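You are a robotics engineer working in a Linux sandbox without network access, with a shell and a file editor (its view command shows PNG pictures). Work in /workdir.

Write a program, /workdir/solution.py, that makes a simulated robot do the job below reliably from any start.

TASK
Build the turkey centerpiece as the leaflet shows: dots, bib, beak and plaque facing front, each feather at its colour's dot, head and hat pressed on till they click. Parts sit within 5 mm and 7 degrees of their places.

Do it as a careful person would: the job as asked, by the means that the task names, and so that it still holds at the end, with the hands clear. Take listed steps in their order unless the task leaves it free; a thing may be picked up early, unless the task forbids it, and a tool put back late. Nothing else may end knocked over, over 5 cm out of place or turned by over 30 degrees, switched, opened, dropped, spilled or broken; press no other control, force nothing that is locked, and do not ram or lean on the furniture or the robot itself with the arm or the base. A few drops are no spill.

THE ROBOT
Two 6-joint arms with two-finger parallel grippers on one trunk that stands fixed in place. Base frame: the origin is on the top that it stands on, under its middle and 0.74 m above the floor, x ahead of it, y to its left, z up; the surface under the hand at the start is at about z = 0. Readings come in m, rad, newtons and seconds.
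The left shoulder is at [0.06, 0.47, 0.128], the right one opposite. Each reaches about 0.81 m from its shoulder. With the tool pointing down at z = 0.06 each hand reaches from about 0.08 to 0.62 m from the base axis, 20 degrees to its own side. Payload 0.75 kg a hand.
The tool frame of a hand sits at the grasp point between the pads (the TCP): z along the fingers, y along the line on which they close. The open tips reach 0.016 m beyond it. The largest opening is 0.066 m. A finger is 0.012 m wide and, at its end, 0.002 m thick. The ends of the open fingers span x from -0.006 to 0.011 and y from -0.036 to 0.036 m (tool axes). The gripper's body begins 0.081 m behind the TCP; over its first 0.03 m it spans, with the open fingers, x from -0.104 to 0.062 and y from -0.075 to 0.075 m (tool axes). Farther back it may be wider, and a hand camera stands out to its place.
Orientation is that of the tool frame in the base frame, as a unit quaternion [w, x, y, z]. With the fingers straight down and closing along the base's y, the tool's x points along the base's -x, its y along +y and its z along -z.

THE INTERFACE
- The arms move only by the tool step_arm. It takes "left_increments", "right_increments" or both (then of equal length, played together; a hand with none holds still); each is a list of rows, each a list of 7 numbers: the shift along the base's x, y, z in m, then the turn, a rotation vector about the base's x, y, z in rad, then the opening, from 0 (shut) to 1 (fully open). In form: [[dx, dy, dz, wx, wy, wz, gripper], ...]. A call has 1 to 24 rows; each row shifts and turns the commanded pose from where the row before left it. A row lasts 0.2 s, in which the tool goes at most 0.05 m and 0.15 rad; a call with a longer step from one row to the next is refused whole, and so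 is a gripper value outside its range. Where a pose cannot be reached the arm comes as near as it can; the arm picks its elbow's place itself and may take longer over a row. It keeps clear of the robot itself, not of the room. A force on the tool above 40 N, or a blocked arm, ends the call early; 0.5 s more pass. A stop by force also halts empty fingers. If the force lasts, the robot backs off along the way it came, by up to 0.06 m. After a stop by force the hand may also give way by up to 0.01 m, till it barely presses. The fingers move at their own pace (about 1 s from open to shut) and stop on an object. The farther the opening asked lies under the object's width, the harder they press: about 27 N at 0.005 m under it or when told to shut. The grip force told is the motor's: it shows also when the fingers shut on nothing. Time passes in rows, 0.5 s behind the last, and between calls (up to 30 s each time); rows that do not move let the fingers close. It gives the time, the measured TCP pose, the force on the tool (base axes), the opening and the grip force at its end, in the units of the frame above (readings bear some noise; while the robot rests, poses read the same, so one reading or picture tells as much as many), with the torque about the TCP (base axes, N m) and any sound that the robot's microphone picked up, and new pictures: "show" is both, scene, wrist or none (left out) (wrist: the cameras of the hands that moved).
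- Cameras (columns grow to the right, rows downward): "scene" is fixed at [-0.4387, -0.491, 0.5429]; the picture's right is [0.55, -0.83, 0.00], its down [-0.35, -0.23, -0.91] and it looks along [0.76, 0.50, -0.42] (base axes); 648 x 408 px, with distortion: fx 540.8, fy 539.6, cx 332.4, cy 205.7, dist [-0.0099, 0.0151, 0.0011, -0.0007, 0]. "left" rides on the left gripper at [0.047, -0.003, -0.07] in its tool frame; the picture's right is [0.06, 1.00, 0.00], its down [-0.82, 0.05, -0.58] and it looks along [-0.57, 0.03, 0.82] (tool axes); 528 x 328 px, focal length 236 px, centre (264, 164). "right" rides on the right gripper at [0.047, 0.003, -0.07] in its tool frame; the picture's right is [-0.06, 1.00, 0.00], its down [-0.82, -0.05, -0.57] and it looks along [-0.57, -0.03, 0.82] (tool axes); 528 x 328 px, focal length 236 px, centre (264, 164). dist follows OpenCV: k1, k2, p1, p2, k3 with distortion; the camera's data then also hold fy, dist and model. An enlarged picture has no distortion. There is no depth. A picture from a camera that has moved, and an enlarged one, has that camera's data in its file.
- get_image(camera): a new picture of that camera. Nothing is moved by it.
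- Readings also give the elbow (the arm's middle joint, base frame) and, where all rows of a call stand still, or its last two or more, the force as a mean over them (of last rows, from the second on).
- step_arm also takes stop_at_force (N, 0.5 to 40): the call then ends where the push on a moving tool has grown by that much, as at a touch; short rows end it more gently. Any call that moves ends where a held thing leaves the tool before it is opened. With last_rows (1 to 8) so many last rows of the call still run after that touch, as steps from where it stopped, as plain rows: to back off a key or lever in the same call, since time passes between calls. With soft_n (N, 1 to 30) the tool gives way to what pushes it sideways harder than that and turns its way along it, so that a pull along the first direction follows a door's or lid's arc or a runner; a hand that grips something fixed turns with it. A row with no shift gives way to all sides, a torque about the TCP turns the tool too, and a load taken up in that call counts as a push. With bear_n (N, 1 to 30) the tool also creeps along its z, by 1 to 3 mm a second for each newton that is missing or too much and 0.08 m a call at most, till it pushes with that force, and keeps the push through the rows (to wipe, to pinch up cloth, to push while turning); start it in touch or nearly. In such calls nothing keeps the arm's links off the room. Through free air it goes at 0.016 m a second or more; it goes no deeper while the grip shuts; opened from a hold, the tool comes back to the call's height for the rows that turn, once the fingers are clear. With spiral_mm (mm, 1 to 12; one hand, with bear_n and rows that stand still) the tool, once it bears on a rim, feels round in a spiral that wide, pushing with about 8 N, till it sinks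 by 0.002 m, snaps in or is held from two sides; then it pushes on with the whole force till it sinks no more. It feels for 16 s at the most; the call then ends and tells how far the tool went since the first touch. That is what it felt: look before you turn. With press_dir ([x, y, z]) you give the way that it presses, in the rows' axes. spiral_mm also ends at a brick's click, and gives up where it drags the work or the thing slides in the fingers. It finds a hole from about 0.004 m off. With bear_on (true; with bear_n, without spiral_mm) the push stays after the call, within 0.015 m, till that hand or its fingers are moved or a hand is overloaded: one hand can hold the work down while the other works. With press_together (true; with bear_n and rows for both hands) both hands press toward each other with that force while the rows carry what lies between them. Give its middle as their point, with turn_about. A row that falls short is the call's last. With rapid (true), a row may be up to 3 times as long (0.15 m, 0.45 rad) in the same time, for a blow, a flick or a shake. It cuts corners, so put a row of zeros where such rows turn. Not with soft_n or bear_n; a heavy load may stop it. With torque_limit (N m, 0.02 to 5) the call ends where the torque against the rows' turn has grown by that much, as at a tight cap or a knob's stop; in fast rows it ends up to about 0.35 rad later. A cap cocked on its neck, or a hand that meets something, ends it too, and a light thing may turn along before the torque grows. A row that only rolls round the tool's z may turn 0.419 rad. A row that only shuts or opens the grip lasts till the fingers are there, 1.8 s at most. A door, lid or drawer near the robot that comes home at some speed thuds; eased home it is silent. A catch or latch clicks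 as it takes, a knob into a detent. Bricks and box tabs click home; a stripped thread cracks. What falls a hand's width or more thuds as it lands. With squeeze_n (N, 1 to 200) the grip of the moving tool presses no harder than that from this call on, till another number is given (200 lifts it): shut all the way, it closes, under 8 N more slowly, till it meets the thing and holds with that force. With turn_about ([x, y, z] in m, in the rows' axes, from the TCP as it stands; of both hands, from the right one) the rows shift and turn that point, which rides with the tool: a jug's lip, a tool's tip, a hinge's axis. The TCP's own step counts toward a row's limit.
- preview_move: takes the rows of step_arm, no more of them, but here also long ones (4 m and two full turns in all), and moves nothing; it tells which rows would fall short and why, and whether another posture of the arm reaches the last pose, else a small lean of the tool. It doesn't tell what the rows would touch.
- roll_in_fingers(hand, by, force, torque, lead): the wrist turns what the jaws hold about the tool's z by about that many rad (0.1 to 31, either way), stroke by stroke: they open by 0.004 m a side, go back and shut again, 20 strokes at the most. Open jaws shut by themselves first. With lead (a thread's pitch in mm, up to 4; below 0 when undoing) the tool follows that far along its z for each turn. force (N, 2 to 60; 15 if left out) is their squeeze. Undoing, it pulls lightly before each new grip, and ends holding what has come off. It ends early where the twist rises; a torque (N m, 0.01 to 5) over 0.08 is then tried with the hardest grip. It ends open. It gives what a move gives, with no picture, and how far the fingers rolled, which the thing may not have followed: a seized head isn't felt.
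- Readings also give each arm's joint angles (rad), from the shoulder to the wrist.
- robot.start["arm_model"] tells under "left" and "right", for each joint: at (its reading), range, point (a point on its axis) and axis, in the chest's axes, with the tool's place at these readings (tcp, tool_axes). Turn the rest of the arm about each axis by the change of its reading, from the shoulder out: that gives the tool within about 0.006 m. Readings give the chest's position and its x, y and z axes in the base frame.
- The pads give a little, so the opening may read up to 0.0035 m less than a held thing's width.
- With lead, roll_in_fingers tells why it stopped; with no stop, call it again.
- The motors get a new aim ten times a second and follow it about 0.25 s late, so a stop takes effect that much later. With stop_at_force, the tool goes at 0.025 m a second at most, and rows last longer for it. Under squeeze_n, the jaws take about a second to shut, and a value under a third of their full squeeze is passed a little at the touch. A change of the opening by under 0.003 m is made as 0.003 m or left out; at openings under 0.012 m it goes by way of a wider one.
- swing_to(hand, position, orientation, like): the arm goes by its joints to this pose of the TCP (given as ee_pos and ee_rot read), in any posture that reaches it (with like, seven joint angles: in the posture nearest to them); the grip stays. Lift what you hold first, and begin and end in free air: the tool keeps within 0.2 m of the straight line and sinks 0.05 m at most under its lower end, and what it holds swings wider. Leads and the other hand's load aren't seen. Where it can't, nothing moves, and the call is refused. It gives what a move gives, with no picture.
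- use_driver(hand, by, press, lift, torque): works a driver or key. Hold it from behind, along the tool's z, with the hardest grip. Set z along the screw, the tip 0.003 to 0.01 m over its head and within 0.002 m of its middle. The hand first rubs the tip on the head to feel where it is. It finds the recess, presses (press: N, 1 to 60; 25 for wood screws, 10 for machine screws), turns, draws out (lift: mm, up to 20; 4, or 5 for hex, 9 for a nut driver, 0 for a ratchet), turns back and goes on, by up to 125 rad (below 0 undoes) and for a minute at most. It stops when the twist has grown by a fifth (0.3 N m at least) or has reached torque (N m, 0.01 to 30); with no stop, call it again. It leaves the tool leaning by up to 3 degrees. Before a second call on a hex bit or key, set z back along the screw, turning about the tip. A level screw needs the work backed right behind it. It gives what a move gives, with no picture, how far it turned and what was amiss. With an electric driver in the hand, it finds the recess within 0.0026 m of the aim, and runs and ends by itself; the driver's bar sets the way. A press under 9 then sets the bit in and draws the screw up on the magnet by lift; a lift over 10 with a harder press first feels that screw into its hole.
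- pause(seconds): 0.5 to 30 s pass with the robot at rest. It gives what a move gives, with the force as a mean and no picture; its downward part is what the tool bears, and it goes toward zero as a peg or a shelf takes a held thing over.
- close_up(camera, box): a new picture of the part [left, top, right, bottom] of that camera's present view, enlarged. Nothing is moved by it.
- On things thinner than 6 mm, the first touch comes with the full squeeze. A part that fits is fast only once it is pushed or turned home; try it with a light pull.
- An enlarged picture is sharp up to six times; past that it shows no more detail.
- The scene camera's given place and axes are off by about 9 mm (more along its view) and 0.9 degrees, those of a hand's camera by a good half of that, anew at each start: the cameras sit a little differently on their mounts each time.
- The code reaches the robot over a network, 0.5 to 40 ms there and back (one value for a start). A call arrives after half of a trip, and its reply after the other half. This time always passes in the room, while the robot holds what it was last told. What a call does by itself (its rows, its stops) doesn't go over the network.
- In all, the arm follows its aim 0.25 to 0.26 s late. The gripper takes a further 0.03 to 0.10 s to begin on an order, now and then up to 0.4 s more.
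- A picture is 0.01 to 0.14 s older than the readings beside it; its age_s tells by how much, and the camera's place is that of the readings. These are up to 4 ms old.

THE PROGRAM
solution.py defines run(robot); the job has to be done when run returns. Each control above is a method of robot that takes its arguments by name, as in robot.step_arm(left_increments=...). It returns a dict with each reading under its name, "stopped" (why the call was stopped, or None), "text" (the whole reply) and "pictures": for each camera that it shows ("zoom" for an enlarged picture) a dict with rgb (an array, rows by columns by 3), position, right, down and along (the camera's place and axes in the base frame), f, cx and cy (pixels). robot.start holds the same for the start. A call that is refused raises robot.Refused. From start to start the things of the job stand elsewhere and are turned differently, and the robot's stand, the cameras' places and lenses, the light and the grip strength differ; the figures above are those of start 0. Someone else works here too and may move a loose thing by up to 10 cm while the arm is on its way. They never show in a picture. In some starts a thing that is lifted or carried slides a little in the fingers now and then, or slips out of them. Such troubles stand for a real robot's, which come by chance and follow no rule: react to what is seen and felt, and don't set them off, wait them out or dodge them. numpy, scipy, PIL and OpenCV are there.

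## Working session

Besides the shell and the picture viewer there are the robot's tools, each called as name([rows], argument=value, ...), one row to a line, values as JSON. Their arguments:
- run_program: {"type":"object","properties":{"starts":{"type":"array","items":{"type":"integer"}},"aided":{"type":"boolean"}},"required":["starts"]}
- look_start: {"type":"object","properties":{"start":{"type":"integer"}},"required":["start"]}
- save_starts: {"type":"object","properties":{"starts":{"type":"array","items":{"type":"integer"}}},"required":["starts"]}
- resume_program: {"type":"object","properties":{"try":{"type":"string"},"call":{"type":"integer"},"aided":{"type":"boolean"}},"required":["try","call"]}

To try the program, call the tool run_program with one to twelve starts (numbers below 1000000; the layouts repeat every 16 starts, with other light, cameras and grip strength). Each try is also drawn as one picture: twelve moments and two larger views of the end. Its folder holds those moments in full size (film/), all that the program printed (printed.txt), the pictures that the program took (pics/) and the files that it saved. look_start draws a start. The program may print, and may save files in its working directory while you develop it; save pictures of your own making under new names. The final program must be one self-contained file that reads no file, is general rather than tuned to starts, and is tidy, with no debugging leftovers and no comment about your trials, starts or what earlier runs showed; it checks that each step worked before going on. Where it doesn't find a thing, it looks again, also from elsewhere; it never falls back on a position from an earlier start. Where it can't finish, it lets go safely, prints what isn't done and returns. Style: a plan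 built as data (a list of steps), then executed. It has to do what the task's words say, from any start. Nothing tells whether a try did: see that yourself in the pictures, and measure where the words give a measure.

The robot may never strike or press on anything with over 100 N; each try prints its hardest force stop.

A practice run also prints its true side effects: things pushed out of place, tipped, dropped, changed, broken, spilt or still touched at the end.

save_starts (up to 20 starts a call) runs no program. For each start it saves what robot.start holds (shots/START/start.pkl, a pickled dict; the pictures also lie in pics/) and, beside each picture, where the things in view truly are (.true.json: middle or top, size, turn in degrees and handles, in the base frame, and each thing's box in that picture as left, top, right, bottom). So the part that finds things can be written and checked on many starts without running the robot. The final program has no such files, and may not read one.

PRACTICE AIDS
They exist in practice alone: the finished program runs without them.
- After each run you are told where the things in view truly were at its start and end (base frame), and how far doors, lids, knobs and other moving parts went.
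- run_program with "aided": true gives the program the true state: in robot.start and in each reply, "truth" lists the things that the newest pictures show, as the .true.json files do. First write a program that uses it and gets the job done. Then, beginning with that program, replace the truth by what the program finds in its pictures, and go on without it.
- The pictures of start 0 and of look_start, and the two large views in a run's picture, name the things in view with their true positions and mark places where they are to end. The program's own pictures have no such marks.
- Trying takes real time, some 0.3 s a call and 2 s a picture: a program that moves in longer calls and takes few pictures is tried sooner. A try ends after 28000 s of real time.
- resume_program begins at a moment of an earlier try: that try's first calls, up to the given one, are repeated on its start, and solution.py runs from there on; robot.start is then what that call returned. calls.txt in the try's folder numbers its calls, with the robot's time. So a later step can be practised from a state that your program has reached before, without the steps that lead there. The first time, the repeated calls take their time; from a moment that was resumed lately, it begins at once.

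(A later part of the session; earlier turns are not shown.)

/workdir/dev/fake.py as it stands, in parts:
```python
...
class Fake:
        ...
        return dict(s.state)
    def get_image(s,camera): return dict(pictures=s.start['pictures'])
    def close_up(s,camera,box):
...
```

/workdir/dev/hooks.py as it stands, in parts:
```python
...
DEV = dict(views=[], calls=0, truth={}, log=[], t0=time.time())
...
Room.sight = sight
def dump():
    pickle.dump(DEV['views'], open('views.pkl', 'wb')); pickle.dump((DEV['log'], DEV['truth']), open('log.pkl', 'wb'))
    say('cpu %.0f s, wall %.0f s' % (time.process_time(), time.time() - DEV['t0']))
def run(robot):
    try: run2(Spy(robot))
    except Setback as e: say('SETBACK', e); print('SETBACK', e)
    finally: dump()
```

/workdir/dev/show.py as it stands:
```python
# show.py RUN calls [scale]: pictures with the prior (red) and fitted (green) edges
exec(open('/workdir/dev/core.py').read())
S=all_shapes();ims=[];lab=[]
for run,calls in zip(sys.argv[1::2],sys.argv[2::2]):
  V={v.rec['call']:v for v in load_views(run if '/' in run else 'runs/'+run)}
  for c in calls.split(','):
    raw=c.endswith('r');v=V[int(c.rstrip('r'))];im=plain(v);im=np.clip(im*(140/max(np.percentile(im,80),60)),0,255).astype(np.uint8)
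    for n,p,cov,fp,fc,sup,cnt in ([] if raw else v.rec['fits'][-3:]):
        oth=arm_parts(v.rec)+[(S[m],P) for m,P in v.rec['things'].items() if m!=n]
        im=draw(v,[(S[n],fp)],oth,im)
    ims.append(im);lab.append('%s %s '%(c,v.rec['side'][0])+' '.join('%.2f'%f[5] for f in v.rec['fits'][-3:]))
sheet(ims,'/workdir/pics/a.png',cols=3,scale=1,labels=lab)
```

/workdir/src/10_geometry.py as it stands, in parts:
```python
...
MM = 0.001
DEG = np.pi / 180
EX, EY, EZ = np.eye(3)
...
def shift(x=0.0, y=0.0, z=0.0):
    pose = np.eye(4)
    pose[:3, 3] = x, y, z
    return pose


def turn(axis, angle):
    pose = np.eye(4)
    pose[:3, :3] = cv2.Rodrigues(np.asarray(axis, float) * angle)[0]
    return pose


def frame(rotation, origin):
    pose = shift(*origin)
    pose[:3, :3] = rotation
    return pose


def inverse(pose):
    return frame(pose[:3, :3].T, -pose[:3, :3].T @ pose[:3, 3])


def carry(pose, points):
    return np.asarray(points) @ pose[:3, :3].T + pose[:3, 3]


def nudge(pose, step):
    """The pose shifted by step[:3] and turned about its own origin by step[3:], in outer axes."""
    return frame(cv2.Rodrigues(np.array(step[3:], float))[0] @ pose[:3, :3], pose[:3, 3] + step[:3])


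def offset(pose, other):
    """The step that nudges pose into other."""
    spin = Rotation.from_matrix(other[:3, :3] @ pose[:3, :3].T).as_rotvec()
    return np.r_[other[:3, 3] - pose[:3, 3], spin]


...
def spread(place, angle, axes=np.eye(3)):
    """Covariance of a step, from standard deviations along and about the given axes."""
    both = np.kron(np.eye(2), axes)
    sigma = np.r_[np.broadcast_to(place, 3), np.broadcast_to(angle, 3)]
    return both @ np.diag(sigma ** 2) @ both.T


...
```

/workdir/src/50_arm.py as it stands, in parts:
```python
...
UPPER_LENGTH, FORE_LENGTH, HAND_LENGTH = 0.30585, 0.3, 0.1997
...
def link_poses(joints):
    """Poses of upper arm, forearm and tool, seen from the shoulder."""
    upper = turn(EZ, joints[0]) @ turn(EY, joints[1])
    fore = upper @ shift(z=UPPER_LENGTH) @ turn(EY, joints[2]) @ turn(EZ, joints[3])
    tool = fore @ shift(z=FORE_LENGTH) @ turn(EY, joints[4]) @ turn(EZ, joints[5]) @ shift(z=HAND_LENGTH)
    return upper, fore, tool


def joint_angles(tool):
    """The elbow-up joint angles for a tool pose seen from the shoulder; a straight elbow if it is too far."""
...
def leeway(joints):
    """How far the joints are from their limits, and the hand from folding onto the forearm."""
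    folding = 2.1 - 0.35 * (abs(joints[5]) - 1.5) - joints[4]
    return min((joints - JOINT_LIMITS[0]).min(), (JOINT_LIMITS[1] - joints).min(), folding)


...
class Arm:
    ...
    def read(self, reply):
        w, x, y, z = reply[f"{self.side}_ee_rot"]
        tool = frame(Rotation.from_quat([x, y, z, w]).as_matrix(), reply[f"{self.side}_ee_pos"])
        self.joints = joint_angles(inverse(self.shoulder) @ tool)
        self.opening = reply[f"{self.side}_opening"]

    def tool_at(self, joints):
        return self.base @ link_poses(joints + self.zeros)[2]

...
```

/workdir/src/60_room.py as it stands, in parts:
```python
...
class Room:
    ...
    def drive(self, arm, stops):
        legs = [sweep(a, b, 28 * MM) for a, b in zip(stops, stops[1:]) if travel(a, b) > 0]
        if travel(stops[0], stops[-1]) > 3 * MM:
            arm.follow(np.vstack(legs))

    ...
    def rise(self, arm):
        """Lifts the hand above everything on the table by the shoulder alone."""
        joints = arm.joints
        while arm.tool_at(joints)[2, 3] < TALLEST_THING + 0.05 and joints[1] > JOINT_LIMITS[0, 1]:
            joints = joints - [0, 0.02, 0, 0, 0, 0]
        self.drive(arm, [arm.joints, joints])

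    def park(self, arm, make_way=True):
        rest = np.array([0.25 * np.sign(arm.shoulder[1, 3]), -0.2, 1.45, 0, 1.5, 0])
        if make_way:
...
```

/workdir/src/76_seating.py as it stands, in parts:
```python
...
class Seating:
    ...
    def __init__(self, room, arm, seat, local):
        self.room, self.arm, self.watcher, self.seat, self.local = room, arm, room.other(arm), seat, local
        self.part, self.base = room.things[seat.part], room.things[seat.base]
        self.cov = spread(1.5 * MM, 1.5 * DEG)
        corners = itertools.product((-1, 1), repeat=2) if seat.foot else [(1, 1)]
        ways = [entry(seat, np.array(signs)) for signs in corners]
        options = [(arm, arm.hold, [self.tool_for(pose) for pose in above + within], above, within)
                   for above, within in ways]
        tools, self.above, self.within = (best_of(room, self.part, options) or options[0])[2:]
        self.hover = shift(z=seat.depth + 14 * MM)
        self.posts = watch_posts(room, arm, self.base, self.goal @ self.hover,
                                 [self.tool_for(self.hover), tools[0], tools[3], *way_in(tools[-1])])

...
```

```bash
cd /workdir && cat > dev/aims.py <<'E'
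# aims.py RUN side first last: commanded minus read joints (mrad), from the rows
exec(open('/workdir/dev/core.py').read())
def aims(run,side):
    L,_=pickle.load(open(f'runs/{run}/log.pkl','rb'));sh=shift(.06,.47 if side=='left' else -.47,.128);out=[];cmd=None
    def tool(r):
        w,x,y,z=r[side+'_ee_rot'];return inverse(sh)@frame(Rotation.from_quat([x,y,z,w]).as_matrix(),r[side+'_ee_pos'])
    n=int(run.split('start')[1]);cmd=tool(pickle.load(open(f'shots/{n}/start.pkl','rb')))
    for i,(name,a,r) in enumerate(L):
        rows=a.get(side+'_increments')
        if rows is None: continue
        peak=[]
        for row in rows: cmd=nudge(cmd,np.array(row[:6]));peak.append(joint_angles(cmd))
        out.append((i+1,np.array(peak),joint_angles(tool(r)),r))
        if r['stopped']: cmd=tool(r)
    return out
if __name__=='__main__':
    prev=None
    for i,P,q,r in aims(sys.argv[1],sys.argv[2]):
        if int(sys.argv[3])<=i<=int(sys.argv[4]): print(i,len(P),'moved',((q-prev)*1000).round().astype(int),'lead',((P[-2]-q)*1000).round(1),'end',((P[-1]-q)*1000).round(1),'q',q)
        prev=q
E
python3 dev/aims.py 015_start0 right 84 126 | cut -c1-190
```

```text
84 3 moved [ 2 -6  4  1 -6  0] lead [ 27.3  -8.7  28.  -34.7 -19.   30.9] end [ 27.3  -8.7  28.  -34.7 -19.   30.9] q [-0.25 -0.2   1.46  0.    1.49 -0.  ]
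85 24 moved [ 892  662 -160 -344   31 1968] lead [-47.  -13.3  -4.8  28.3 -15.  -77.5] end [-10.1  16.5 -13.4  15.7 -13.3   6.9] q [ 0.65  0.46  1.3  -0.34  1.52  1.97]
86 5 moved [ 74  59 -17 -28   9 173] lead [-10.5  16.6 -14.   18.  -18.6   2.5] end [-14.    9.6  -6.   20.5 -21.1  -0.5] q [ 0.72  0.52  1.28 -0.37  1.53  2.14]
88 12 moved [ -63   65   84   43 -153    1] lead [-18.7  16.7  -7.7  26.3 -16.2  -8.6] end [-15.2   9.7 -15.7  23.8 -13.7  -5.6] q [ 0.66  0.59  1.36 -0.33  1.38  2.14]
90 7 moved [-23  13  40   1 -62  -2] lead [-12.   15.4  -2.9  15.4 -17.7  -3.9] end [ -8.5   8.4 -10.9  17.9 -15.2  -3.9] q [ 0.64  0.6   1.4  -0.33  1.32  2.14]
91 4 moved [ 3  0  6 -9 -5  3] lead [ -0.8   0.1  -4.3  18.5 -14.3  -2.2] end [ -4.3   7.1 -12.3  21.  -11.8  -5.2] q [ 0.64  0.6   1.41 -0.33  1.31  2.14]
92 4 moved [10  0  0  1  2  0] lead [ -7.   -0.9 -22.1  25.6  -7.7  -9.2] end [-10.5   6.1 -14.1  23.1 -10.2  -6.2] q [ 0.65  0.6   1.41 -0.33  1.31  2.14]
93 4 moved [-6 -4 -1  7  0 -2] lead [-14.2   1.8 -23.1  21.1  -6.2  -8.3] end [-10.7   8.8 -15.1  18.6  -8.7  -5.3] q [ 0.64  0.6   1.41 -0.33  1.31  2.14]
94 4 moved [ 0  1 -1 -5  7 -1] lead [-10.6  17.6 -23.   17.1 -12.1  -0.4] end [-10.6  10.6 -15.   19.6 -14.6  -3.4] q [ 0.64  0.6   1.41 -0.33  1.32  2.14]
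95 3 moved [ 0  0  0  0 -2  0] lead [-10.4  10.6 -15.1  19.4 -12.5  -3.4] end [-10.4  10.6 -15.1  19.4 -12.5  -3.4] q [ 0.64  0.6   1.41 -0.33  1.32  2.14]
96 8 moved [  1 -31 -48   5  85 -23] lead [-11.5  -3.7 -22.4  22.6 -15.6  -8.9] end [-11.5   3.3 -14.4  20.1 -18.1  -5.9] q [ 0.64  0.57  1.36 -0.33  1.4   2.11]
97 24 moved [  439   213  -717   -17    19 -1133] lead [-25.6   8.3 -20.9   2.3  10.5  59.8] end [  4.5  30.4 -57.7  -4.8  24.5  -1.5] q [ 1.08  0.78  0.64 -0.34  1.42  0.98]
98 10 moved [ 226  187  -73   96  -99 -276] lead [  0.6  31.1 -47.1  -3.9  16.6  -3.9] end [ -2.9  24.1 -55.1  -6.4  19.1  -0.9] q [ 1.31  0.97  0.57 -0.25  1.32  0.71]
99 6 moved [  3  19  14 -26 -17  10] lead [  6.   30.1 -46.5 -12.2  20.6  10. ] end [  2.5  23.1 -54.5  -9.7  23.1   7. ] q [ 1.31  0.99  0.58 -0.28  1.3   0.72]
107 9 moved [ -71 -124  255  173 -303  -35] lead [ -3.   -7.6 -29.8  -7.6  13.5  -1.4] end [  0.5  -0.6 -37.8 -10.1  16.    1.6] q [ 1.24  0.86  0.84 -0.1   1.    0.68]
108 6 moved [ -4 -47  71  -4 -46  -9] lead [ -2.3  -5.8 -33.3 -10.3  23.    3.8] end [  1.2   1.2 -41.3  -7.8  25.5   6.8] q [ 1.24  0.81  0.91 -0.11  0.96  0.67]
109 6 moved [  0 -19  44   3  -9   2] lead [  0.6  -5.2 -32.2  -7.1  13.4  14.6] end [  0.6   1.8 -40.2  -9.6  15.9  11.6] q [ 1.24  0.8   0.95 -0.1   0.95  0.67]
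110 9 moved [ -2 -30  69  -4 -58  14] lead [ -3.7  -7.3 -16.3 -11.6  10.9   8.2] end [ -0.2  -0.3 -24.3  -9.1  13.4   5.2] q [ 1.24  0.77  1.02 -0.11  0.89  0.69]
111 7 moved [  0  -1 -38   7  30  -2] lead [  0.4 -11.3 -30.7 -12.   16.5   7.7] end [  0.4  -4.3 -22.7 -14.5  14.   10.7] q [ 1.24  0.76  0.99 -0.1   0.92  0.69]
112 10 moved [  77  218 -443 -171  430   32] lead [  4.5  17.  -39.  -10.8  15.9  -1.7] end [  1.   10.  -31.   -8.3  13.4   1.3] q [ 1.31  0.98  0.54 -0.27  1.35  0.72]
121 9 moved [ -72 -136  324  167 -368  -43] lead [ -2.5 -10.8 -23.7 -10.1  12.5   6.5] end [  1.   -3.8 -31.7 -12.6  15.    9.5] q [ 1.24  0.85  0.87 -0.1   0.98  0.67]
122 4 moved [ -2 -34  49  -7 -29   5] lead [ -1.  -11.5 -23.2 -13.2  14.   17.1] end [  2.5  -4.5 -31.2 -10.7  16.5  14.1] q [ 1.24  0.81  0.92 -0.11  0.95  0.68]
123 4 moved [  1 -21  50  -3 -27  14] lead [  2.1 -11.  -24.6  -4.2  14.    9.3] end [  2.1  -4.  -32.6  -6.7  16.5   6.3] q [ 1.24  0.79  0.96 -0.12  0.92  0.69]
124 10 moved [ -3 -34  69   7 -44  -9] lead [ -0.7  -8.7 -12.3  -9.8   7.5   7.8] end [  2.8  -1.7 -20.3 -12.3  10.   10.8] q [ 1.24  0.76  1.03 -0.11  0.88  0.69]
125 7 moved [  0  -6 -22   7  26  -5] lead [  1.8 -12.5 -36.6  -9.6  18.6   6.1] end [  1.8  -5.5 -28.6 -12.1  16.1   9.1] q [ 1.24  0.75  1.01 -0.1   0.91  0.68]
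126 9 moved [  81  213 -444 -173  429   37] lead [  3.6  20.6 -41.5 -12.2  13.6   0.9] end [  0.1  13.6 -33.5  -9.7  11.1   3.9] q [ 1.32  0.96  0.57 -0.27  1.33  0.72]
```

```bash
cd /workdir && cat > dev/aims2.py <<'E'
src=open('/workdir/dev/aims.py').read().split("if __name__")[0];exec(src)
for i,P,q,r in aims(sys.argv[1],sys.argv[2]):
    if int(sys.argv[3])<=i<=int(sys.argv[4]):
        e=offset(link_poses(q)[2],link_poses(P[-1])[2]);print(i,len(P),'cart',(e[:3]/MM).round().astype(int),(e[3:]*1000).round().astype(int),'joint',((P[-1]-q)*1000).round().astype(int),'lee %.2f'%min(map(leeway,P)),q.round(1),(r['stopped'] or '')[:20])
E
python3 dev/aims2.py 015_start0 right 0 98 | cut -c1-150
```

```text
2 9 cart [-2 -4  3] [ 4 -1 -2] joint [ -2 -23  27   1  -8   0] lee 0.26 [ 1.   0.6  0.5 -0.   1.9  1. ] 
10 12 cart [-2 -3  0] [28 13  1] joint [-12 -34  55  26 -35 -15] lee 0.16 [1.  0.4 0.8 0.3 1.8 2.1] 
13 3 cart [-2 -4  0] [27 11  1] joint [-12 -34  55  24 -34 -15] lee 0.16 [1.  0.4 0.8 0.3 1.8 2.1] 
15 3 cart [-2 -4  0] [24 10  1] joint [-12 -33  53  22 -31 -15] lee 0.16 [1.  0.4 0.8 0.3 1.8 2.1] 
16 24 cart [-2 -2 -7] [-18   1  -2] joint [  4 -13  34 -19 -20  -2] lee 0.16 [ 0.  -0.1  1.3  0.1  1.5  0.5] 
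17 10 cart [ 0  3 -6] [-16  -2 -11] joint [ 29 -12  31 -29 -26  32] lee 0.61 [-0.3 -0.2  1.5  0.1  1.5 -0. ] 
43 24 cart [-2  1 -7] [ 31 -39   4] joint [ 11 -29  68 -16 -89  11] lee 0.50 [ 0.8 -0.3  1.8  0.   0.8 -2. ] 
44 6 cart [ 0  1 -7] [ 39 -19   4] joint [ -3 -17  56  14 -82  -9] lee 0.41 [ 1.  -0.4  1.9 -0.   0.7 -2.2] 
46 24 cart [-3  1 -7] [-10   4  -1] joint [ 17   3  16 -13 -16  16] lee 0.42 [ 1.1 -0.4  1.9  0.5  0.8  0.2] 
47 12 cart [ 0  2 -5] [ 3 11 16] joint [-17  12  11  45   1 -50] lee 0.58 [ 1.2 -0.4  1.9  0.6  0.9  1.2] 
49 24 cart [0 2 0] [29 26 13] joint [-15 -14  29  32 -50 -10] lee 0.29 [ 1.7  0.2  1.1 -0.3  1.2  2.7] 
50 3 cart [ 2  0 -1] [28 26 16] joint [-19 -21  38  37 -53 -17] lee 0.29 [ 1.7  0.2  1.1 -0.3  1.2  2.7] 
52 24 cart [ 2 -3 -3] [ -1 -12  -9] joint [  2  -6  21 -14  -2  15] lee 0.29 [ 1.9  0.1  1.4 -0.6  1.5  0.7] 
53 18 cart [ 2  2 -6] [ 26 -27   3] joint [  8  -4  41 -31 -29  43] lee 0.22 [ 2.  -0.   1.6 -0.8  1.7 -0.6] 
55 22 cart [ 1 -1 -1] [48  6 21] joint [-11 -39  71   5 -85  14] lee 0.21 [ 1.6  0.4  1.  -0.5  1.2 -2.8] 
57 22 cart [-2  0 -3] [ 11 -38  -5] joint [ 12 -39  68 -22 -66   2] lee 0.21 [ 0.7  0.4  0.8  0.2  1.8 -1.4] 
59 24 cart [-3  1 -6] [-9  3 20] joint [  9   9   7  -5   2 -13] lee 0.27 [0.8 0.5 0.9 0.8 1.9 0.7] 
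60 2 cart [-1  1 -1] [  6 -10  16] joint [  6   0   1  -7  -2 -17] lee 0.27 [0.8 0.5 0.9 0.8 1.9 0.7] 
62 22 cart [-4 -2  1] [42 -3 15] joint [ -8 -34  72  41 -29 -60] lee 0.27 [0.7 0.6 0.7 0.9 1.5 2.3] 
64 24 cart [-3  0 -7] [-16   1   2] joint [ 10 -17  37 -17 -20  -1] lee 0.34 [-0.1 -0.1  1.3  0.2  1.5  0.4] 
65 9 cart [ 1  3 -9] [-19   6  -6] joint [ 32  -7  35 -32 -29  29] lee 0.66 [-0.3 -0.2  1.5  0.1  1.5 -0.1] 
66 6 cart [-1  2 -5] [-22  -3  -9] joint [ 29 -14  32 -34 -25  31] lee 0.66 [-0.2 -0.2  1.5  0.   1.5 -0. ] 
84 3 cart [-1  1 -6] [-21   5 -11] joint [ 27  -9  28 -35 -19  31] lee 0.66 [-0.2 -0.2  1.5  0.   1.5 -0. ] 
85 24 cart [ 5  2 -4] [ 19   0 -15] joint [-10  16 -13  16 -13   7] lee 0.43 [ 0.6  0.5  1.3 -0.3  1.5  2. ] 
86 5 cart [ 5  1 -5] [ 27   2 -11] joint [-14  10  -6  20 -21  -1] lee 0.36 [ 0.7  0.5  1.3 -0.4  1.5  2.1] 
88 12 cart [ 5  2 -2] [ 30   1 -15] joint [-15  10 -16  24 -14  -6] lee 0.37 [ 0.7  0.6  1.4 -0.3  1.4  2.1] 
90 7 cart [ 4  3 -2] [24 -2 -8] joint [ -8   8 -11  18 -15  -4] lee 0.52 [ 0.6  0.6  1.4 -0.3  1.3  2.1] 
91 4 cart [ 3  5 -2] [26  1 -5] joint [ -4   7 -12  21 -12  -5] lee 0.58 [ 0.6  0.6  1.4 -0.3  1.3  2.1] 
92 4 cart [ 4  3 -1] [ 28   1 -12] joint [-10   6 -14  23 -10  -6] lee 0.57 [ 0.6  0.6  1.4 -0.3  1.3  2.1] 
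93 4 cart [ 4  2 -1] [ 23   1 -11] joint [-11   9 -15  19  -9  -5] lee 0.57 [ 0.6  0.6  1.4 -0.3  1.3  2.1] 
94 4 cart [ 5  3 -2] [ 27  -2 -11] joint [-11  11 -15  20 -15  -3] lee 0.57 [ 0.6  0.6  1.4 -0.3  1.3  2.1] 
95 3 cart [ 5  3 -2] [ 25  -1 -12] joint [-10  11 -15  19 -12  -3] lee 0.57 [ 0.6  0.6  1.4 -0.3  1.3  2.1] 
96 8 cart [6 3 0] [33 -8 -8] joint [-12   3 -14  20 -18  -6] lee 0.50 [ 0.6  0.6  1.4 -0.3  1.4  2.1] 
97 24 cart [1 6 2] [ 2 -5 -3] joint [  4  30 -58  -5  25  -2] lee 0.34 [ 1.1  0.8  0.6 -0.3  1.4  1. ] 
98 10 cart [5 5 4] [10 -9 -7] joint [ -3  24 -55  -6  19  -1] lee 0.23 [ 1.3  1.   0.6 -0.2  1.3  0.7] 
```

```bash
cd /workdir && cat > dev/sagfit.py <<'E'
src=open('/workdir/dev/aims.py').read().split("if __name__")[0];exec(src)
def axes(q):
    up,fo,to=link_poses(q);y=up[:3,1];w=fo@shift(z=FORE_LENGTH)
    return [(np.zeros(3),EZ),(np.zeros(3),y),(fo[:3,3],y),(fo[:3,3],fo[:3,2]),(w[:3,3],fo[:3,1]),(w[:3,3],to[:3,2])],(up,fo,to)
def feats(q):
    A,(up,fo,to)=axes(q);pts=[(5,carry(to,[0,0,-.1])),(5,carry(to,[.1,0,-.1])),(3,carry(fo,[0,0,.2])),(1,carry(up,[0,0,.2]))]
    return np.array([[np.cross(p-o,EZ)@a if j<=k else 0 for k,p in pts] for j,(o,a) in enumerate(A)])
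for run in sys.argv[1:]:
  for side in('left','right'):
    D=[(i,link_poses(P[-1])[2],q,feats(q),np.sign(P[-2]-P[-1]) if len(P)>1 else np.zeros(6)) for i,P,q,r in aims(run,side) if r[side+'_opening']>.02 and r[side+'_grasp_force']<5 and leeway(q)>.1 and len(P)>5]
    def res(x):
        out=[]
        for i,C,q,F,s in D:
            T=C@turn(x[3:6],1);T[:3,3]+=x[:3];out.append(joint_angles(T)-q-x[6:12]*(F@np.r_[1,x[12:15]])-x[15:21]*s)
        return np.r_[np.ravel(out)*1000,x[6:21]*.5]
    x=least_squares(res,np.r_[np.zeros(6),np.full(6,.01),np.zeros(9)],loss='soft_l1',f_scale=4).x
    print(run,side,len(D),'c0',(x[:6]*1000).round(1),'gain',(x[6:12]*1000).round(0),'mass',x[12:15],'slack',(x[15:21]*1000).round(1),'rms',res(x)[:-15].reshape(-1,6).std(0).round(1))
E
python3 dev/sagfit.py 014_start0 015_start0 015_start5 015_start8 015_start14
```

```text
014_start0 left 53 c0 [  0.4  -0.4   6.6   9.8 -12.3  -4. ] gain [  -0.   18.   25.   74.   64. -158.] mass [ 0.24  0.51 -1.21] slack [-2.5 -4.3 -4.9 -2.3 -0.9 -3.6] rms [4.6 6.7 7.  5.2 3.9 5.4]
014_start0 right 52 c0 [ -0.9  -1.7  12.  -22.2 -16.9  -0.3] gain [   0.   34.   40.  148.  -25. -322.] mass [-0.19  0.29 -0.37] slack [-0.9 -0.5 -2.6 -0.8 -0.  -0.7] rms [4.3 7.4 9.4 3.1 4.2 5.5]
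015_start0 left 47 c0 [ -0.3  -1.2   7.3   9.4 -17.2  -3.7] gain [ -0.  13.  13. 131.  36. 802.] mass [-0.06  1.78  0.16] slack [-2.2 -3.4 -5.5 -1.4 -1.4 -2.2] rms [4.9 6.9 6.9 3.3 4.1 6.8]
015_start0 right 21 c0 [ -0.8  -1.3  12.6 -22.6 -15.8  -0.5] gain [  -0.   23.    9.  111.   69. 2971.] mass [ 0.04  1.12 -1.62] slack [-1.1 -4.2 -5.1 -0.7 -1.1 -1.6] rms [3.7 6.7 6.9 3.6 3.7 5.2]
015_start5 left 60 c0 [ -0.6  -0.2   8.1  12.4 -16.9   0.8] gain [  -0.   24.   27.  101.   63. -468.] mass [-0.05  0.43 -0.44] slack [-2.1 -3.2 -4.8 -2.1 -0.8 -2.9] rms [4.2 6.1 5.3 2.5 3.3 4.6]
015_start5 right 21 c0 [ -0.3  -1.8   9.7 -21.  -11.5  -1.9] gain [  -0.   14.    7.  122.  103. -264.] mass [-0.15  3.35 -1.23] slack [-0.7 -1.6 -2.4  0.3 -2.9 -1.5] rms [4.2 7.4 6.7 3.9 3.1 5.1]
015_start8 left 43 c0 [ -0.1   0.6   5.2   7.  -17.6  -3.2] gain [  -0.   13.   16.   90.   92. -970.] mass [ 0.02  1.2  -0.56] slack [-4.2 -2.6 -3.5 -1.4 -1.1 -3.4] rms [4.8 6.6 5.9 3.6 3.5 4.6]
015_start8 right 17 c0 [  3.7   6.6 -18.6  28.3  16.9   1.1] gain [  0.  47.  35.  83.  30. -20.] mass [ 0.27 -0.71  0.03] slack [-0.2 -2.5 -1.8  0.2  1.1 -2.2] rms [3.2 5.5 3.5 3.1 3.3 2.9]
015_start14 left 41 c0 [  0.7   1.2   8.1  15.5 -16.3  -1.7] gain [  -0.   12.   10.  130.   49. -521.] mass [-0.08  3.16 -2.16] slack [ 0.1 -1.9 -3.7 -1.6 -0.  -1.4] rms [4.9 4.6 5.1 4.7 3.7 5.1]
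015_start14 right 25 c0 [ -0.7   0.1   9.6 -20.8 -11.5   1.6] gain [  0.  15.  21.  52.  12. -64.] mass [ 0.72  0.03 -1.05] slack [-1.8 -4.  -3.2 -1.  -1.9 -1.9] rms [3.4 5.7 8.2 2.1 6.  4.5]
```

```bash
cd /workdir && sed -n 7,30p runs/015_start8/dev.txt | cut -c1-130; tail -4 runs/015_start8/dev.txt | cut -c1-130; python3 dev/show.py 015_start8 $(grep "cmp" runs/015_start8/dev.txt | head -6 | sed -E 's/^\[([0-9]+)\].*/\1/' | paste -sd,)
```

```text
[101]   cmp l [ 1.04  1.33 -4.8 ] [-0.72 -1.43 -0.37] sd [0.41 0.86 0.57]
[104]   cmp l [ 0.22 -1.51 -1.14] [ 0.83  0.19 -0.05] sd [0.32 0.22 0.21]
[105]   cmp r [-0.17 -0.09 -0.1 ] [ 0.06 -0.13  0.08] sd [0.21 0.19 0.19]
[106]     glide z 14.2 miss [ -1.    0.3 -12.3] [-0.9  0.8  0.1] F [ 3.  4. -3.] op 17.8 
[107]     glide z 23.1 miss [-1.1  1.1  0.6] [0.2 0.  0.1] F [ 1.  1. -3.] op 17.8 
[108]     glide z 18.1 miss [ 0.7 -1.9 -0.4] [-0.  -0.2  0.2] F [ 2.  1. -3.] op 17.8 
[109]     glide z 14.7 miss [3.3 1.4 4.2] [ 0.2 -0.4 -0.2] F [ 1.  1. -3.] op 17.8 
[109]   TRIAL fan OUT [ 1.2 -0.9 14.7 14.2 -2.3  0.1]
[110]     glide z 24.8 miss [ 1.9 -0.8 -0.2] [-0.1 -0.2 -0.5] F [ 0. -1. -4.] op 17.8 
[111]     glide z 35.8 miss [-1.7  0.3 10.8] [ 1.  -0.3 -0.6] F [-1. -1. -0.] op 17.8 
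[114]   cmp l [-1.36  2.1   0.8 ] [0.35 0.64 0.32] sd [0.92 0.3  0.77]
[117]   cmp l [ 0.53  0.03 -0.13] [-0.08 -0.17  0.06] sd [0.33 0.22 0.2 ]
[118]   cmp r [ 0.06 -0.04 -0.04] [-0.04 -0.09 -0.01] sd [0.24 0.19 0.19]
[119]     glide z 15.1 miss [  2.4   0.3 -11.4] [-0.9  0.5  0.4] F [ 6.  5. -2.] op 17.8 
[120]     glide z 23.2 miss [1.7 0.5 0.7] [ 0.  -0.6 -0. ] F [10.  8. -1.] op 17.8 
[121]     glide z 18.0 miss [-2.4 -1.2 -0.5] [-0.   0.5  0.1] F [ 0.  1. -3.] op 17.8 
[122]     glide z 13.9 miss [2.7 2.4 3.4] [ 0.1 -0.5 -0.3] F [ 4.  4. -1.] op 17.8 
[123]     glide z 14.5 miss [ 0.1 -0.  12.5] [ 0.8 -0.3 -0.4] F [-8. -9. -2.] op 17.8 
[123]   TRIAL fan OUT [-1.9 -2.  14.5  0.8 -0.3 -0.4]
[124]     glide z 27.4 miss [-1.2 -0.9  2.4] [ 0.2  0.1 -0.5] F [ 2.  1. -2.] op 17.8 
[125]     glide z 36.5 miss [-1.3  0.5 11.5] [ 1.2 -0.3 -0.1] F [-3. -5. -0.] op 17.8 
[128]   cmp l [ 2.07 -2.98  0.19] [ 0.56 -0.8   0.67] sd [0.46 0.91 0.54]
[131]   cmp l [0.17 1.02 0.55] [-0.24  0.7  -1.  ] sd [0.36 0.22 0.2 ]
[132]   cmp r [-0.45  0.07 -0.09] [-0.16 -0.05 -0.03] sd [0.24 0.19 0.19]
[207]     glide z 27.6 miss [-0.8 -2.   2.6] [-0.  -0.1 -0.4] F [ 1.  1. -3.] op 17.8 
[208]     glide z 37.6 miss [-1.1 -1.5 12.6] [ 0.7 -0.5 -0.5] F [2. 2. 0.] op 17.8 
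[209] SETBACK would not go in
[209] cpu 13 s, wall 328 s
```

View /workdir/pics/a.png

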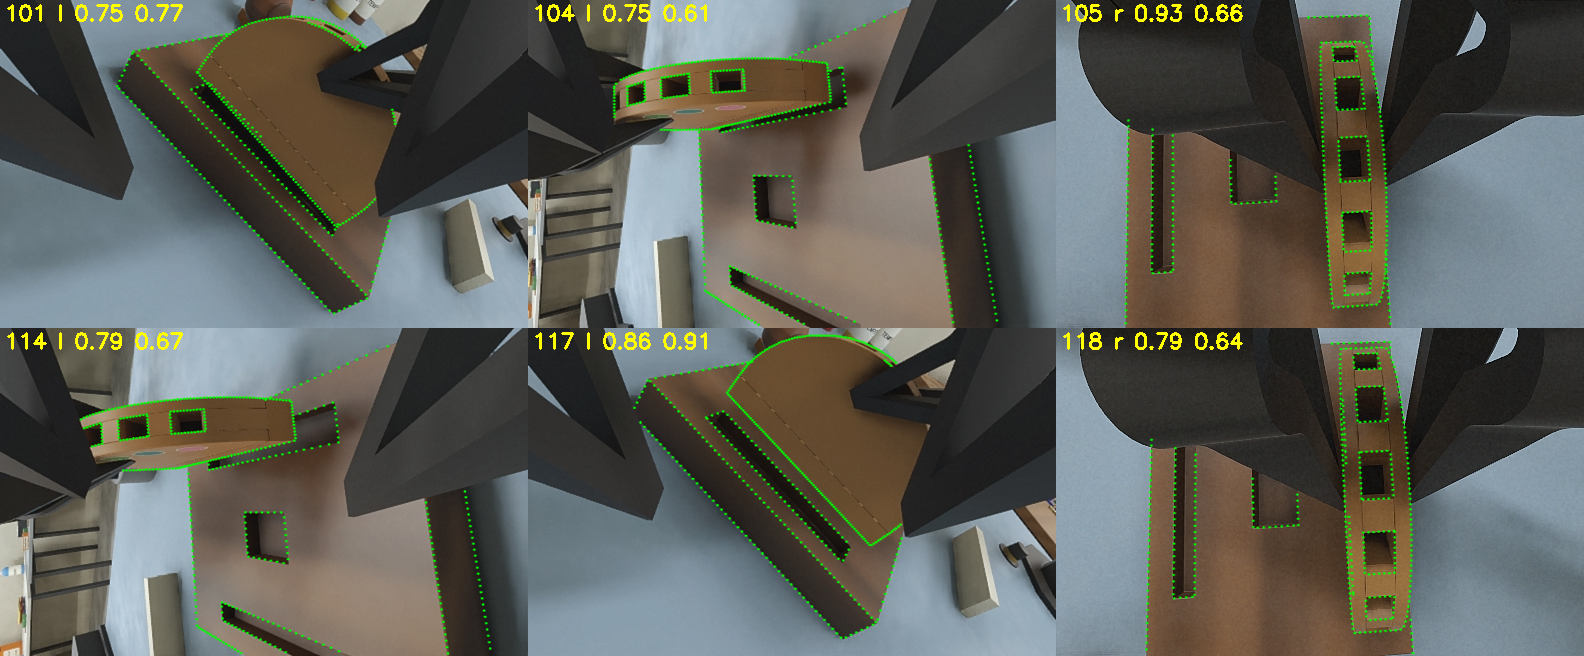

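```bash
cd /workdir && grep -m1 -h cmp runs/015_start*/dev.txt | cut -c1-80; python3 - <<'E'
import pickle,numpy as np
np.set_printoptions(precision=1,suppress=True)
L,_=pickle.load(open('runs/015_start0/log.pkl','rb'))
for i in range(88,108):
    n,a,r=L[i-1]
    t=[t for t in r.get('truth',[]) or [] if 'fan' in t['name']]
    print(i,n,[k[0] for k in a if 'incr' in k],np.array(r.get('right_ee_pos',[0,0,0]))*1000,r.get('t'),t and (t[0]['centre'],t[0]['foot_top_z'],t[0]['tilt']))
E
```

```text
[102]   cmp l [ 1.08  2.2  -6.1 ] [ 0.18 -0.49 -0.33] sd [0.36 0.87 0.57]
[106]   cmp l [ 1.37  1.87 -3.7 ] [-0.12  0.28 -0.44] sd [0.64 0.74 0.63]
[126]   cmp l [ 1.48  2.47 -2.59] [ 0.56  0.72 -0.38] sd [0.99 0.25 0.74]
[101]   cmp l [ 1.04  1.33 -4.8 ] [-0.72 -1.43 -0.37] sd [0.41 0.86 0.57]
88 step_arm ['r'] [ 426.7 -265.9   84.6] 225.1 ([0.428, -0.274, 0.041], [0.0, 0.082], 0)
89 close_up [] [0 0 0] None ([0.428, -0.274, 0.041], [0.0, 0.082], 0)
90 step_arm ['r'] [ 429.9 -273.9   67. ] 227.1 ([0.428, -0.274, 0.041], [0.0, 0.082], 0)
91 step_arm ['r'] [ 429.7 -274.7   65.8] 228.4 ([0.428, -0.274, 0.041], [0.0, 0.082], 0)
92 step_arm ['r'] [ 427.2 -271.    65.9] 229.7 ([0.428, -0.274, 0.041], [0.0, 0.082], 0)
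93 step_arm ['r'] [ 427.9 -272.1   67.2] 231.0 ([0.428, -0.274, 0.041], [0.0, 0.082], 0)
94 step_arm ['r'] [ 427.8 -273.7   67.7] 232.4 ([0.428, -0.274, 0.041], [0.0, 0.082], 0)
95 step_arm ['r'] [ 428.1 -273.5   67.6] 233.9 ([0.428, -0.274, 0.041], [0.0, 0.082], 1)
96 step_arm ['r'] [ 427.4 -273.8   95. ] 236.0 ([0.427, -0.275, 0.068], [0.027, 0.11], 0)
97 step_arm ['r'] [386.    0.5 210.2] 241.8 ([0.388, -0.002, 0.183], [0.137, 0.228], 7)
98 step_arm ['r'] [263.8 103.8 126. ] 244.3 ([0.265, 0.098, 0.093], [0.052, 0.135], 2)
99 step_arm ['r'] [266.6 103.9 111.7] 246.0 ([0.269, 0.097, 0.079], [0.037, 0.121], 1)
100 step_arm ['l'] [266.6 104.4 112.1] 251.4 ([0.269, 0.098, 0.079], [0.037, 0.121], 1)
101 step_arm ['l'] [266.6 104.4 112.2] 252.5 ([0.269, 0.098, 0.079], [0.037, 0.121], 1)
102 close_up [] [0 0 0] None ([0.269, 0.098, 0.079], [0.037, 0.121], 1)
103 step_arm ['l'] [266.4 104.7 112.2] 258.1 ([0.269, 0.098, 0.079], [0.037, 0.121], 1)
104 step_arm ['l'] [266.4 104.9 112.2] 262.4 ([0.269, 0.098, 0.079], [0.037, 0.122], 1)
105 close_up [] [0 0 0] None ([0.269, 0.098, 0.079], [0.037, 0.122], 1)
106 close_up [] [0 0 0] None ([0.269, 0.098, 0.079], [0.037, 0.122], 1)
107 step_arm ['r'] [275.5 105.9 108.5] 265.0 ([0.274, 0.106, 0.077], [0.034, 0.12], 13)
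```

```bash
cd /workdir && python3 - <<'E'
import pickle,numpy as np
np.set_printoptions(precision=1,suppress=True)
L,_=pickle.load(open('runs/013_start0/log.pkl','rb'))
for i in range(88,110):
    n,a,r=L[i-1]
    t=[t for t in r.get('truth',[]) or [] if 'fan' in t['name']]
    if n=='step_arm': print(i,[k[0] for k in a if 'incr' in k],np.array(r.get('right_ee_pos',[0,0,0]))*1000,np.array(r['right_joint angles']).round(2).tolist(),t and (t[0]['centre'],t[0]['foot_top_z'],t[0]['tilt']))
for run in('013','015'):
    V=pickle.load(open(f'runs/{run}_start0/views.pkl','rb'))
    for v in V:
        if 84<v['call']<103:
            for f in v['fits']: print(run,v['call'],f[0],f[1][:3,3]*1000,f[3][:3,3]*1000,'%.2f'%f[5],v['arms'][1][1][0][:3,3]*1000)
E
```

```text
89 ['r'] [ 426.4 -263.5   88.8] [0.66, 0.38, 0.0, 1.56, -0.32, 1.37, 2.14] ([0.428, -0.274, 0.041], [0.0, 0.082], 0)
91 ['r'] [ 428.1 -273.9   65.8] [0.64, 0.4, 0.0, 1.61, -0.33, 1.31, 2.14] ([0.428, -0.274, 0.041], [0.0, 0.082], 0)
92 ['r'] [ 427.8 -274.2   66.6] [0.64, 0.4, 0.0, 1.61, -0.33, 1.32, 2.14] ([0.428, -0.274, 0.041], [0.0, 0.082], 0)
93 ['r'] [ 428.7 -271.9   66. ] [0.64, 0.4, 0.0, 1.61, -0.32, 1.31, 2.14] ([0.428, -0.274, 0.041], [0.0, 0.082], 0)
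94 ['r'] [ 428.8 -271.8   66. ] [0.64, 0.4, 0.0, 1.61, -0.32, 1.3, 2.14] ([0.428, -0.274, 0.041], [0.0, 0.082], 0)
95 ['r'] [ 429.2 -271.5   94.5] [0.64, 0.37, 0.0, 1.55, -0.32, 1.39, 2.1] ([0.429, -0.274, 0.069], [0.028, 0.111], 1)
96 ['r'] [372.5  12.1 209.3] [1.11, 0.6, 0.0, 0.81, -0.35, 1.44, 0.93] ([0.377, 0.008, 0.184], [0.137, 0.23], 5)
97 ['r'] [259.8  99.2 131.3] [1.31, 0.75, 0.0, 0.79, -0.25, 1.33, 0.71] ([0.263, 0.094, 0.107], [0.065, 0.148], 1)
98 ['l'] [260.2  99.3 131.2] [1.31, 0.75, 0.0, 0.79, -0.25, 1.33, 0.71] ([0.263, 0.094, 0.107], [0.065, 0.148], 1)
99 ['l'] [260.3  99.3 131.2] [1.31, 0.75, 0.0, 0.79, -0.25, 1.33, 0.71] ([0.264, 0.094, 0.107], [0.065, 0.148], 1)
101 ['r'] [263.5 103.3 106.5] [1.32, 0.78, 0.0, 0.82, -0.28, 1.28, 0.73] ([0.268, 0.098, 0.082], [0.04, 0.124], 1)
103 ['l'] [263.5 103.7 106.1] [1.32, 0.78, 0.0, 0.82, -0.28, 1.28, 0.73] ([0.268, 0.098, 0.081], [0.039, 0.124], 1)
104 ['l'] [263.8 103.3 105.4] [1.32, 0.78, 0.0, 0.82, -0.28, 1.27, 0.73] ([0.268, 0.098, 0.081], [0.039, 0.123], 1)
105 ['l'] [263.8 103.3 105.3] [1.32, 0.78, 0.0, 0.82, -0.28, 1.27, 0.73] ([0.268, 0.098, 0.081], [0.039, 0.123], 1)
108 ['r'] [262.6 101.4 104.8] [1.31, 0.78, 0.0, 0.82, -0.26, 1.29, 0.73] ([0.266, 0.096, 0.08], [0.039, 0.122], 0)
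109 ['r'] [263.8 102.4 102.6] [1.31, 0.78, 0.0, 0.82, -0.27, 1.28, 0.73] ([0.267, 0.097, 0.078], [0.037, 0.119], 0)
013 88 fan [ 425.4 -280.6    0. ] [ 427.8 -279.6    2.1] 0.85 [ 422.3 -264.8  138.4]
013 90 fan [ 427.8 -279.6    2.1] [ 428.6 -280.     1.6] 0.78 [ 426.2 -272.9   90.4]
013 100 plinth [296.4  42.8   0. ] [296.   42.4   0.4] 0.81 [268.3  90.  132.2]
013 100 fan [264.7  90.3  65.6] [265.3  91.2  67. ] 0.78 [268.3  90.  132.2]
013 102 plinth [296.4  42.8   0. ] [296.1  42.5   0.5] 0.82 [272.2  93.9 107.3]
013 102 fan [270.8  94.   41.7] [271.2  93.1  41.6] 0.69 [272.2  93.9 107.3]
015 87 fan [ 425.6 -280.3    0. ] [ 427.8 -280.3    0.8] 0.85 [ 415.6 -262.4  142.2]
015 89 fan [ 427.8 -280.3    0.8] [ 428.  -280.5    1.1] 0.80 [ 426.5 -274.9   85.8]
015 102 plinth [298.8  45.5   0. ] [299.7  43.7   1.3] 0.85 [275.1  94.9 112.4]
015 102 fan [274.5  92.7  46.5] [274.9  94.3  39.6] 0.76 [275.1  94.9 112.4]
```

```bash
cd /workdir && cat > dev/slip.py <<'E'
# slip.py RUN side name: true middle of a held thing in the read tool frame, call by call
exec(open('/workdir/dev/core.py').read())
for run in sys.argv[3:]:
    side,name=sys.argv[1:3];L,_=pickle.load(open(f'runs/{run}/log.pkl','rb'));out=[]
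    for i,(n,a,r) in enumerate(L):
        t=[t for t in r.get('truth',[]) or [] if name in t['name']]
        if side+'_increments' in a and t and r[side+'_grasp_force']>15 and t[0]['foot_top_z'][0]>-1:
            w,x,y,z=r[side+'_ee_rot'];T=frame(Rotation.from_quat([x,y,z,w]).as_matrix(),r[side+'_ee_pos']);p=carry(inverse(T),t[0]['centre'])/MM
            if np.linalg.norm(p)<60: out.append('%d:(%.0f %.0f %.0f)'%(i+1,*p))
    print(run,*out[:int(os.environ.get('N',9))])
E
python3 dev/slip.py right fan 015_start{0,5,8,14} 013_start{0,5,8,14} 014_start0
```

```text
015_start0 95:(9 -0 25) 96:(9 -0 26) 97:(10 -4 25) 98:(14 -5 30) 99:(14 -6 30) 107:(13 -5 28) 108:(13 -6 28) 109:(13 -5 29) 110:(14 -5 28)
015_start5 119:(-3 -4 22) 120:(-3 -3 21) 121:(-2 -2 24) 122:(-3 1 31) 123:(-4 1 31) 132:(-6 1 34) 133:(-7 1 33) 134:(-7 1 33) 135:(-7 1 33)
015_start8 94:(-7 5 25) 95:(-8 5 25) 96:(-12 3 28) 97:(-12 3 28) 98:(-12 4 28) 106:(-10 4 26) 107:(-10 5 26) 108:(-10 5 26) 109:(-10 5 26)
015_start14 99:(10 -5 27) 100:(10 -4 27) 101:(15 -4 25) 102:(15 -4 27) 103:(15 -5 28) 111:(13 -5 24) 112:(13 -5 24) 113:(12 -5 25) 114:(13 -5 25)
013_start0 94:(7 -1 24) 95:(7 -0 25) 96:(8 -5 24) 97:(9 -6 23) 101:(9 -6 23) 108:(9 -6 23) 109:(9 -6 23) 110:(9 -6 23) 111:(8 -6 20)
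013_start5 121:(-4 -3 23) 122:(-4 -3 23) 123:(-3 -1 26) 124:(-2 1 27) 129:(-2 0 27) 136:(-3 0 27) 137:(-3 0 27) 138:(-3 1 27) 139:(-3 -0 27)
013_start8 100:(-8 5 24) 101:(-8 6 24) 102:(-9 3 23) 103:(-10 3 23) 107:(-10 4 23) 113:(-9 3 23) 114:(-10 3 23) 115:(-10 4 23) 116:(-8 4 19)
013_start14 98:(10 -4 25) 99:(10 -4 26) 100:(12 -6 22) 101:(14 -5 25) 105:(14 -5 26) 112:(15 -5 25) 113:(15 -5 26) 114:(15 -5 26) 115:(14 -5 22)
014_start0 240:(2 -1 24) 241:(2 -1 24) 242:(4 -1 23) 243:(5 1 21) 244:(5 2 22) 253:(4 -2 23) 254:(2 -1 25) 255:(2 -1 25) 256:(1 -1 24)
```

```bash
cd /workdir && python3 - <<'E'
s=open('src/50_arm.py').read()
s=s.replace('''    def tool_at(self, joints):''','''    def take_command(self):
        """Gives the robot a known pose to count the later steps from; the hand must be in free air."""
        self.aim = self.joints
        tool = self.shoulder @ link_poses(self.aim)[2]
        orientation = np.roll(Rotation.from_matrix(tool[:3, :3]).as_quat(), 1)
        self.read(self.robot.swing_to(hand=self.side, position=tool[:3, 3].tolist(), orientation=orientation.tolist()))
        self.sag = self.aim - self.joints

    def tool_at(self, joints):''')
open('src/50_arm.py','w').write(s)
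s=open('src/60_room.py').read()
s=s.replace('''        self.drive(arm, [arm.joints, joints])

''','''        self.drive(arm, [arm.joints, joints])
        arm.take_command()

''')
open('src/60_room.py','w').write(s)
s=open('dev/fake.py').read()
s=s.replace("    def get_image","    def swing_to(s,hand,position,orientation): return dict(s.state)\n    def get_image")
open('dev/fake.py','w').write(s)
s=open('dev/hooks.py').read()
s=s.replace("def dump():\n","""_follow=Arm.follow
def follow(arm,path,touching=False):
    q0,sag=arm.joints,arm.sag;h=_follow(arm,path,touching)
    DEV.setdefault('moves',[]).append(dict(call=DEV['calls'],side=arm.side,q0=q0,path=path,q=arm.joints,sag=sag,touching=touching,held=arm.held and arm.held.kind));return h
Arm.follow=follow
def dump():
    pickle.dump(DEV.get('moves'),open('moves.pkl','wb'))
""")
open('dev/hooks.py','w').write(s)
s=open('src/76_seating.py').read()
s=s.replace("self.cov = spread(1.5 * MM, 1.5 * DEG)\n        corners","self.cov = spread(3 * MM, 2 * DEG)\n        corners")
open('src/76_seating.py','w').write(s)
E
./build.sh dev/hooks.py dev/prep.py dev/e10.py && timeout 550 python3 dev/fake.py 0; tail -1 /tmp/fake/dev.txt | cut -c1-150
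```

```text
[575] cpu 21 s, wall 20 s
```

run_program(starts=[0,5,8], aided=true)

```text
start 0: the program ran to its end; ended at 465 s after 216 calls; force stops 0; side effects: tk fan is still touched; picture: runs/016_start0/film.png
truly, at the start (base frame, m): turkey plinth middle [0.206, 0.073, 0.016], turned 35.0 degrees; tail fan middle [0.428, -0.274, 0.041], turned -85.0 degrees; purple feather middle [0.451, 0.388, 0.066], turned -106.0 degrees; red feather middle [0.356, 0.384, 0.066], turned -106.0 degrees; orange feather middle [0.391, 0.503, 0.066], turned -106.0 degrees; yellow feather middle [0.434, 0.329, 0.066], turned -106.0 degrees; green feather middle [0.339, 0.324, 0.066], turned -106.0 degrees; teal feather middle [0.469, 0.448, 0.066], turned -106.0 degrees; pink feather middle [0.373, 0.443, 0.066], turned -106.0 degrees; turkey body middle [0.488, -0.025, 0.045], turned -89.0 degrees; thanks plaque middle [0.203, -0.305, 0.018], turned 108.0 degrees; turkey head middle [0.321, -0.241, 0.021], turned -143.0 degrees; pilgrim hat middle [0.455, -0.403, 0.014], turned 169.0 degrees; feather holder middle [0.408, 0.401, 0.013], turned -106.0 degrees; turkey leaflet middle [0.682, 0.276, 0.133], turned -99.0 degrees
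truly, at the end (base frame, m): turkey plinth middle [0.293, 0.043, 0.016], turned 33.0 degrees; tail fan middle [0.262, 0.09, 0.094], turned 33.0 degrees; purple feather middle [0.451, 0.388, 0.066], turned -106.0 degrees; red feather middle [0.356, 0.384, 0.066], turned -106.0 degrees; orange feather middle [0.391, 0.503, 0.066], turned -106.0 degrees; yellow feather middle [0.434, 0.329, 0.066], turned -106.0 degrees; green feather middle [0.339, 0.324, 0.066], turned -106.0 degrees; teal feather middle [0.469, 0.448, 0.066], turned -106.0 degrees; pink feather middle [0.373, 0.443, 0.066], turned -106.0 degrees; turkey body middle [0.488, -0.025, 0.045], turned -89.0 degrees; thanks plaque middle [0.203, -0.305, 0.018], turned 108.0 degrees; turkey head middle [0.321, -0.241, 0.021], turned -143.0 degrees; pilgrim hat middle [0.455, -0.403, 0.014], turned 169.0 degrees; feather holder middle [0.408, 0.401, 0.013], turned -106.0 degrees
SETBACK would not go in

start 5: the program ran to its end; ended at 462 s after 213 calls; force stops 0; side effects: tk fan is still touched; picture: runs/016_start5/film.png
truly, at the start (base frame, m): turkey plinth middle [0.275, 0.09, 0.016], turned 163.0 degrees; tail fan middle [0.472, -0.252, 0.041], turned -112.0 degrees; purple feather middle [0.374, 0.336, 0.066], turned -99.0 degrees; red feather middle [0.281, 0.32, 0.066], turned -99.0 degrees; orange feather middle [0.3, 0.442, 0.066], turned -99.0 degrees; yellow feather middle [0.365, 0.275, 0.066], turned -99.0 degrees; green feather middle [0.271, 0.258, 0.066], turned -99.0 degrees; teal feather middle [0.384, 0.397, 0.066], turned -99.0 degrees; pink feather middle [0.291, 0.381, 0.066], turned -99.0 degrees; turkey body middle [0.101, -0.091, 0.045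], turned 137.0 degrees; thanks plaque middle [0.279, -0.153, 0.018], turned -86.0 degrees; turkey head middle [0.336, -0.214, 0.021], turned -87.0 degrees; pilgrim hat middle [0.435, -0.417, 0.014], turned 27.0 degrees; feather holder middle [0.33, 0.343, 0.013], turned -99.0 degrees; turkey leaflet middle [0.664, 0.428, 0.133], turned -93.0 degrees
truly, at the end (base frame, m): turkey plinth middle [0.31, 0.045, 0.016], turned 39.0 degrees; tail fan middle [0.274, 0.089, 0.094], turned 39.0 degrees; purple feather middle [0.374, 0.336, 0.066], turned -99.0 degrees; red feather middle [0.281, 0.32, 0.066], turned -99.0 degrees; orange feather middle [0.3, 0.442, 0.066], turned -99.0 degrees; yellow feather middle [0.365, 0.275, 0.066], turned -99.0 degrees; green feather middle [0.271, 0.258, 0.066], turned -99.0 degrees; teal feather middle [0.384, 0.397, 0.066], turned -99.0 degrees; pink feather middle [0.291, 0.381, 0.066], turned -99.0 degrees; turkey body middle [0.101, -0.091, 0.045], turned 137.0 degrees; thanks plaque middle [0.279, -0.153, 0.018], turned -86.0 degrees; turkey head middle [0.336, -0.214, 0.021], turned -87.0 degrees; pilgrim hat middle [0.435, -0.417, 0.014], turned 27.0 degrees; feather holder middle [0.33, 0.343, 0.013], turned -99.0 degrees; turkey leaflet middle [0.664, 0.428, 0.133], turned -93.0 degrees
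SETBACK would not go in

start 8: the program ran to its end; ended at 458 s after 214 calls; force stops 0; side effects: tk fan is still touched; picture: runs/016_start8/film.png
truly, at the start (base frame, m): turkey plinth middle [0.262, 0.149, 0.016], turned 2.0 degrees; tail fan middle [0.365, -0.26, 0.041], turned -80.0 degrees; purple feather middle [0.396, 0.469, 0.066], turned -61.0 degrees; red feather middle [0.332, 0.398, 0.066], turned -61.0 degrees; orange feather middle [0.272, 0.507, 0.066], turned -61.0 degrees; yellow feather middle [0.425, 0.414, 0.066], turned -61.0 degrees; green feather middle [0.362, 0.344, 0.066], turned -61.0 degrees; teal feather middle [0.366, 0.523, 0.066], turned -61.0 degrees; pink feather middle [0.302, 0.452, 0.066], turned -61.0 degrees; turkey body middle [0.49, -0.011, 0.045], turned -4.0 degrees; thanks plaque middle [0.178, -0.153, 0.018], turned -54.0 degrees; turkey head middle [0.267, -0.194, 0.021], turned -114.0 degrees; pilgrim hat middle [0.165, -0.368, 0.014], turned -115.0 degrees; feather holder middle [0.356, 0.447, 0.013], turned -61.0 degrees; turkey leaflet middle [0.626, 0.44, 0.133], turned -78.0 degrees
truly, at the end (base frame, m): turkey plinth middle [0.304, 0.045, 0.016], turned 31.0 degrees; tail fan middle [0.277, 0.097, 0.095], turned 30.0 degrees; purple feather middle [0.396, 0.469, 0.066], turned -61.0 degrees; red feather middle [0.332, 0.398, 0.066], turned -61.0 degrees; orange feather middle [0.272, 0.507, 0.066], turned -61.0 degrees; yellow feather middle [0.425, 0.414, 0.066], turned -61.0 degrees; green feather middle [0.362, 0.344, 0.066], turned -61.0 degrees; teal feather middle [0.366, 0.523, 0.066], turned -61.0 degrees; pink feather middle [0.302, 0.452, 0.066], turned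 -61.0 degrees; turkey body middle [0.49, -0.011, 0.045], turned -4.0 degrees; thanks plaque middle [0.178, -0.153, 0.018], turned -54.0 degrees; turkey head middle [0.267, -0.194, 0.021], turned -114.0 degrees; pilgrim hat middle [0.165, -0.368, 0.014], turned -115.0 degrees; feather holder middle [0.356, 0.447, 0.013], turned -61.0 degrees
SETBACK would not go in
```

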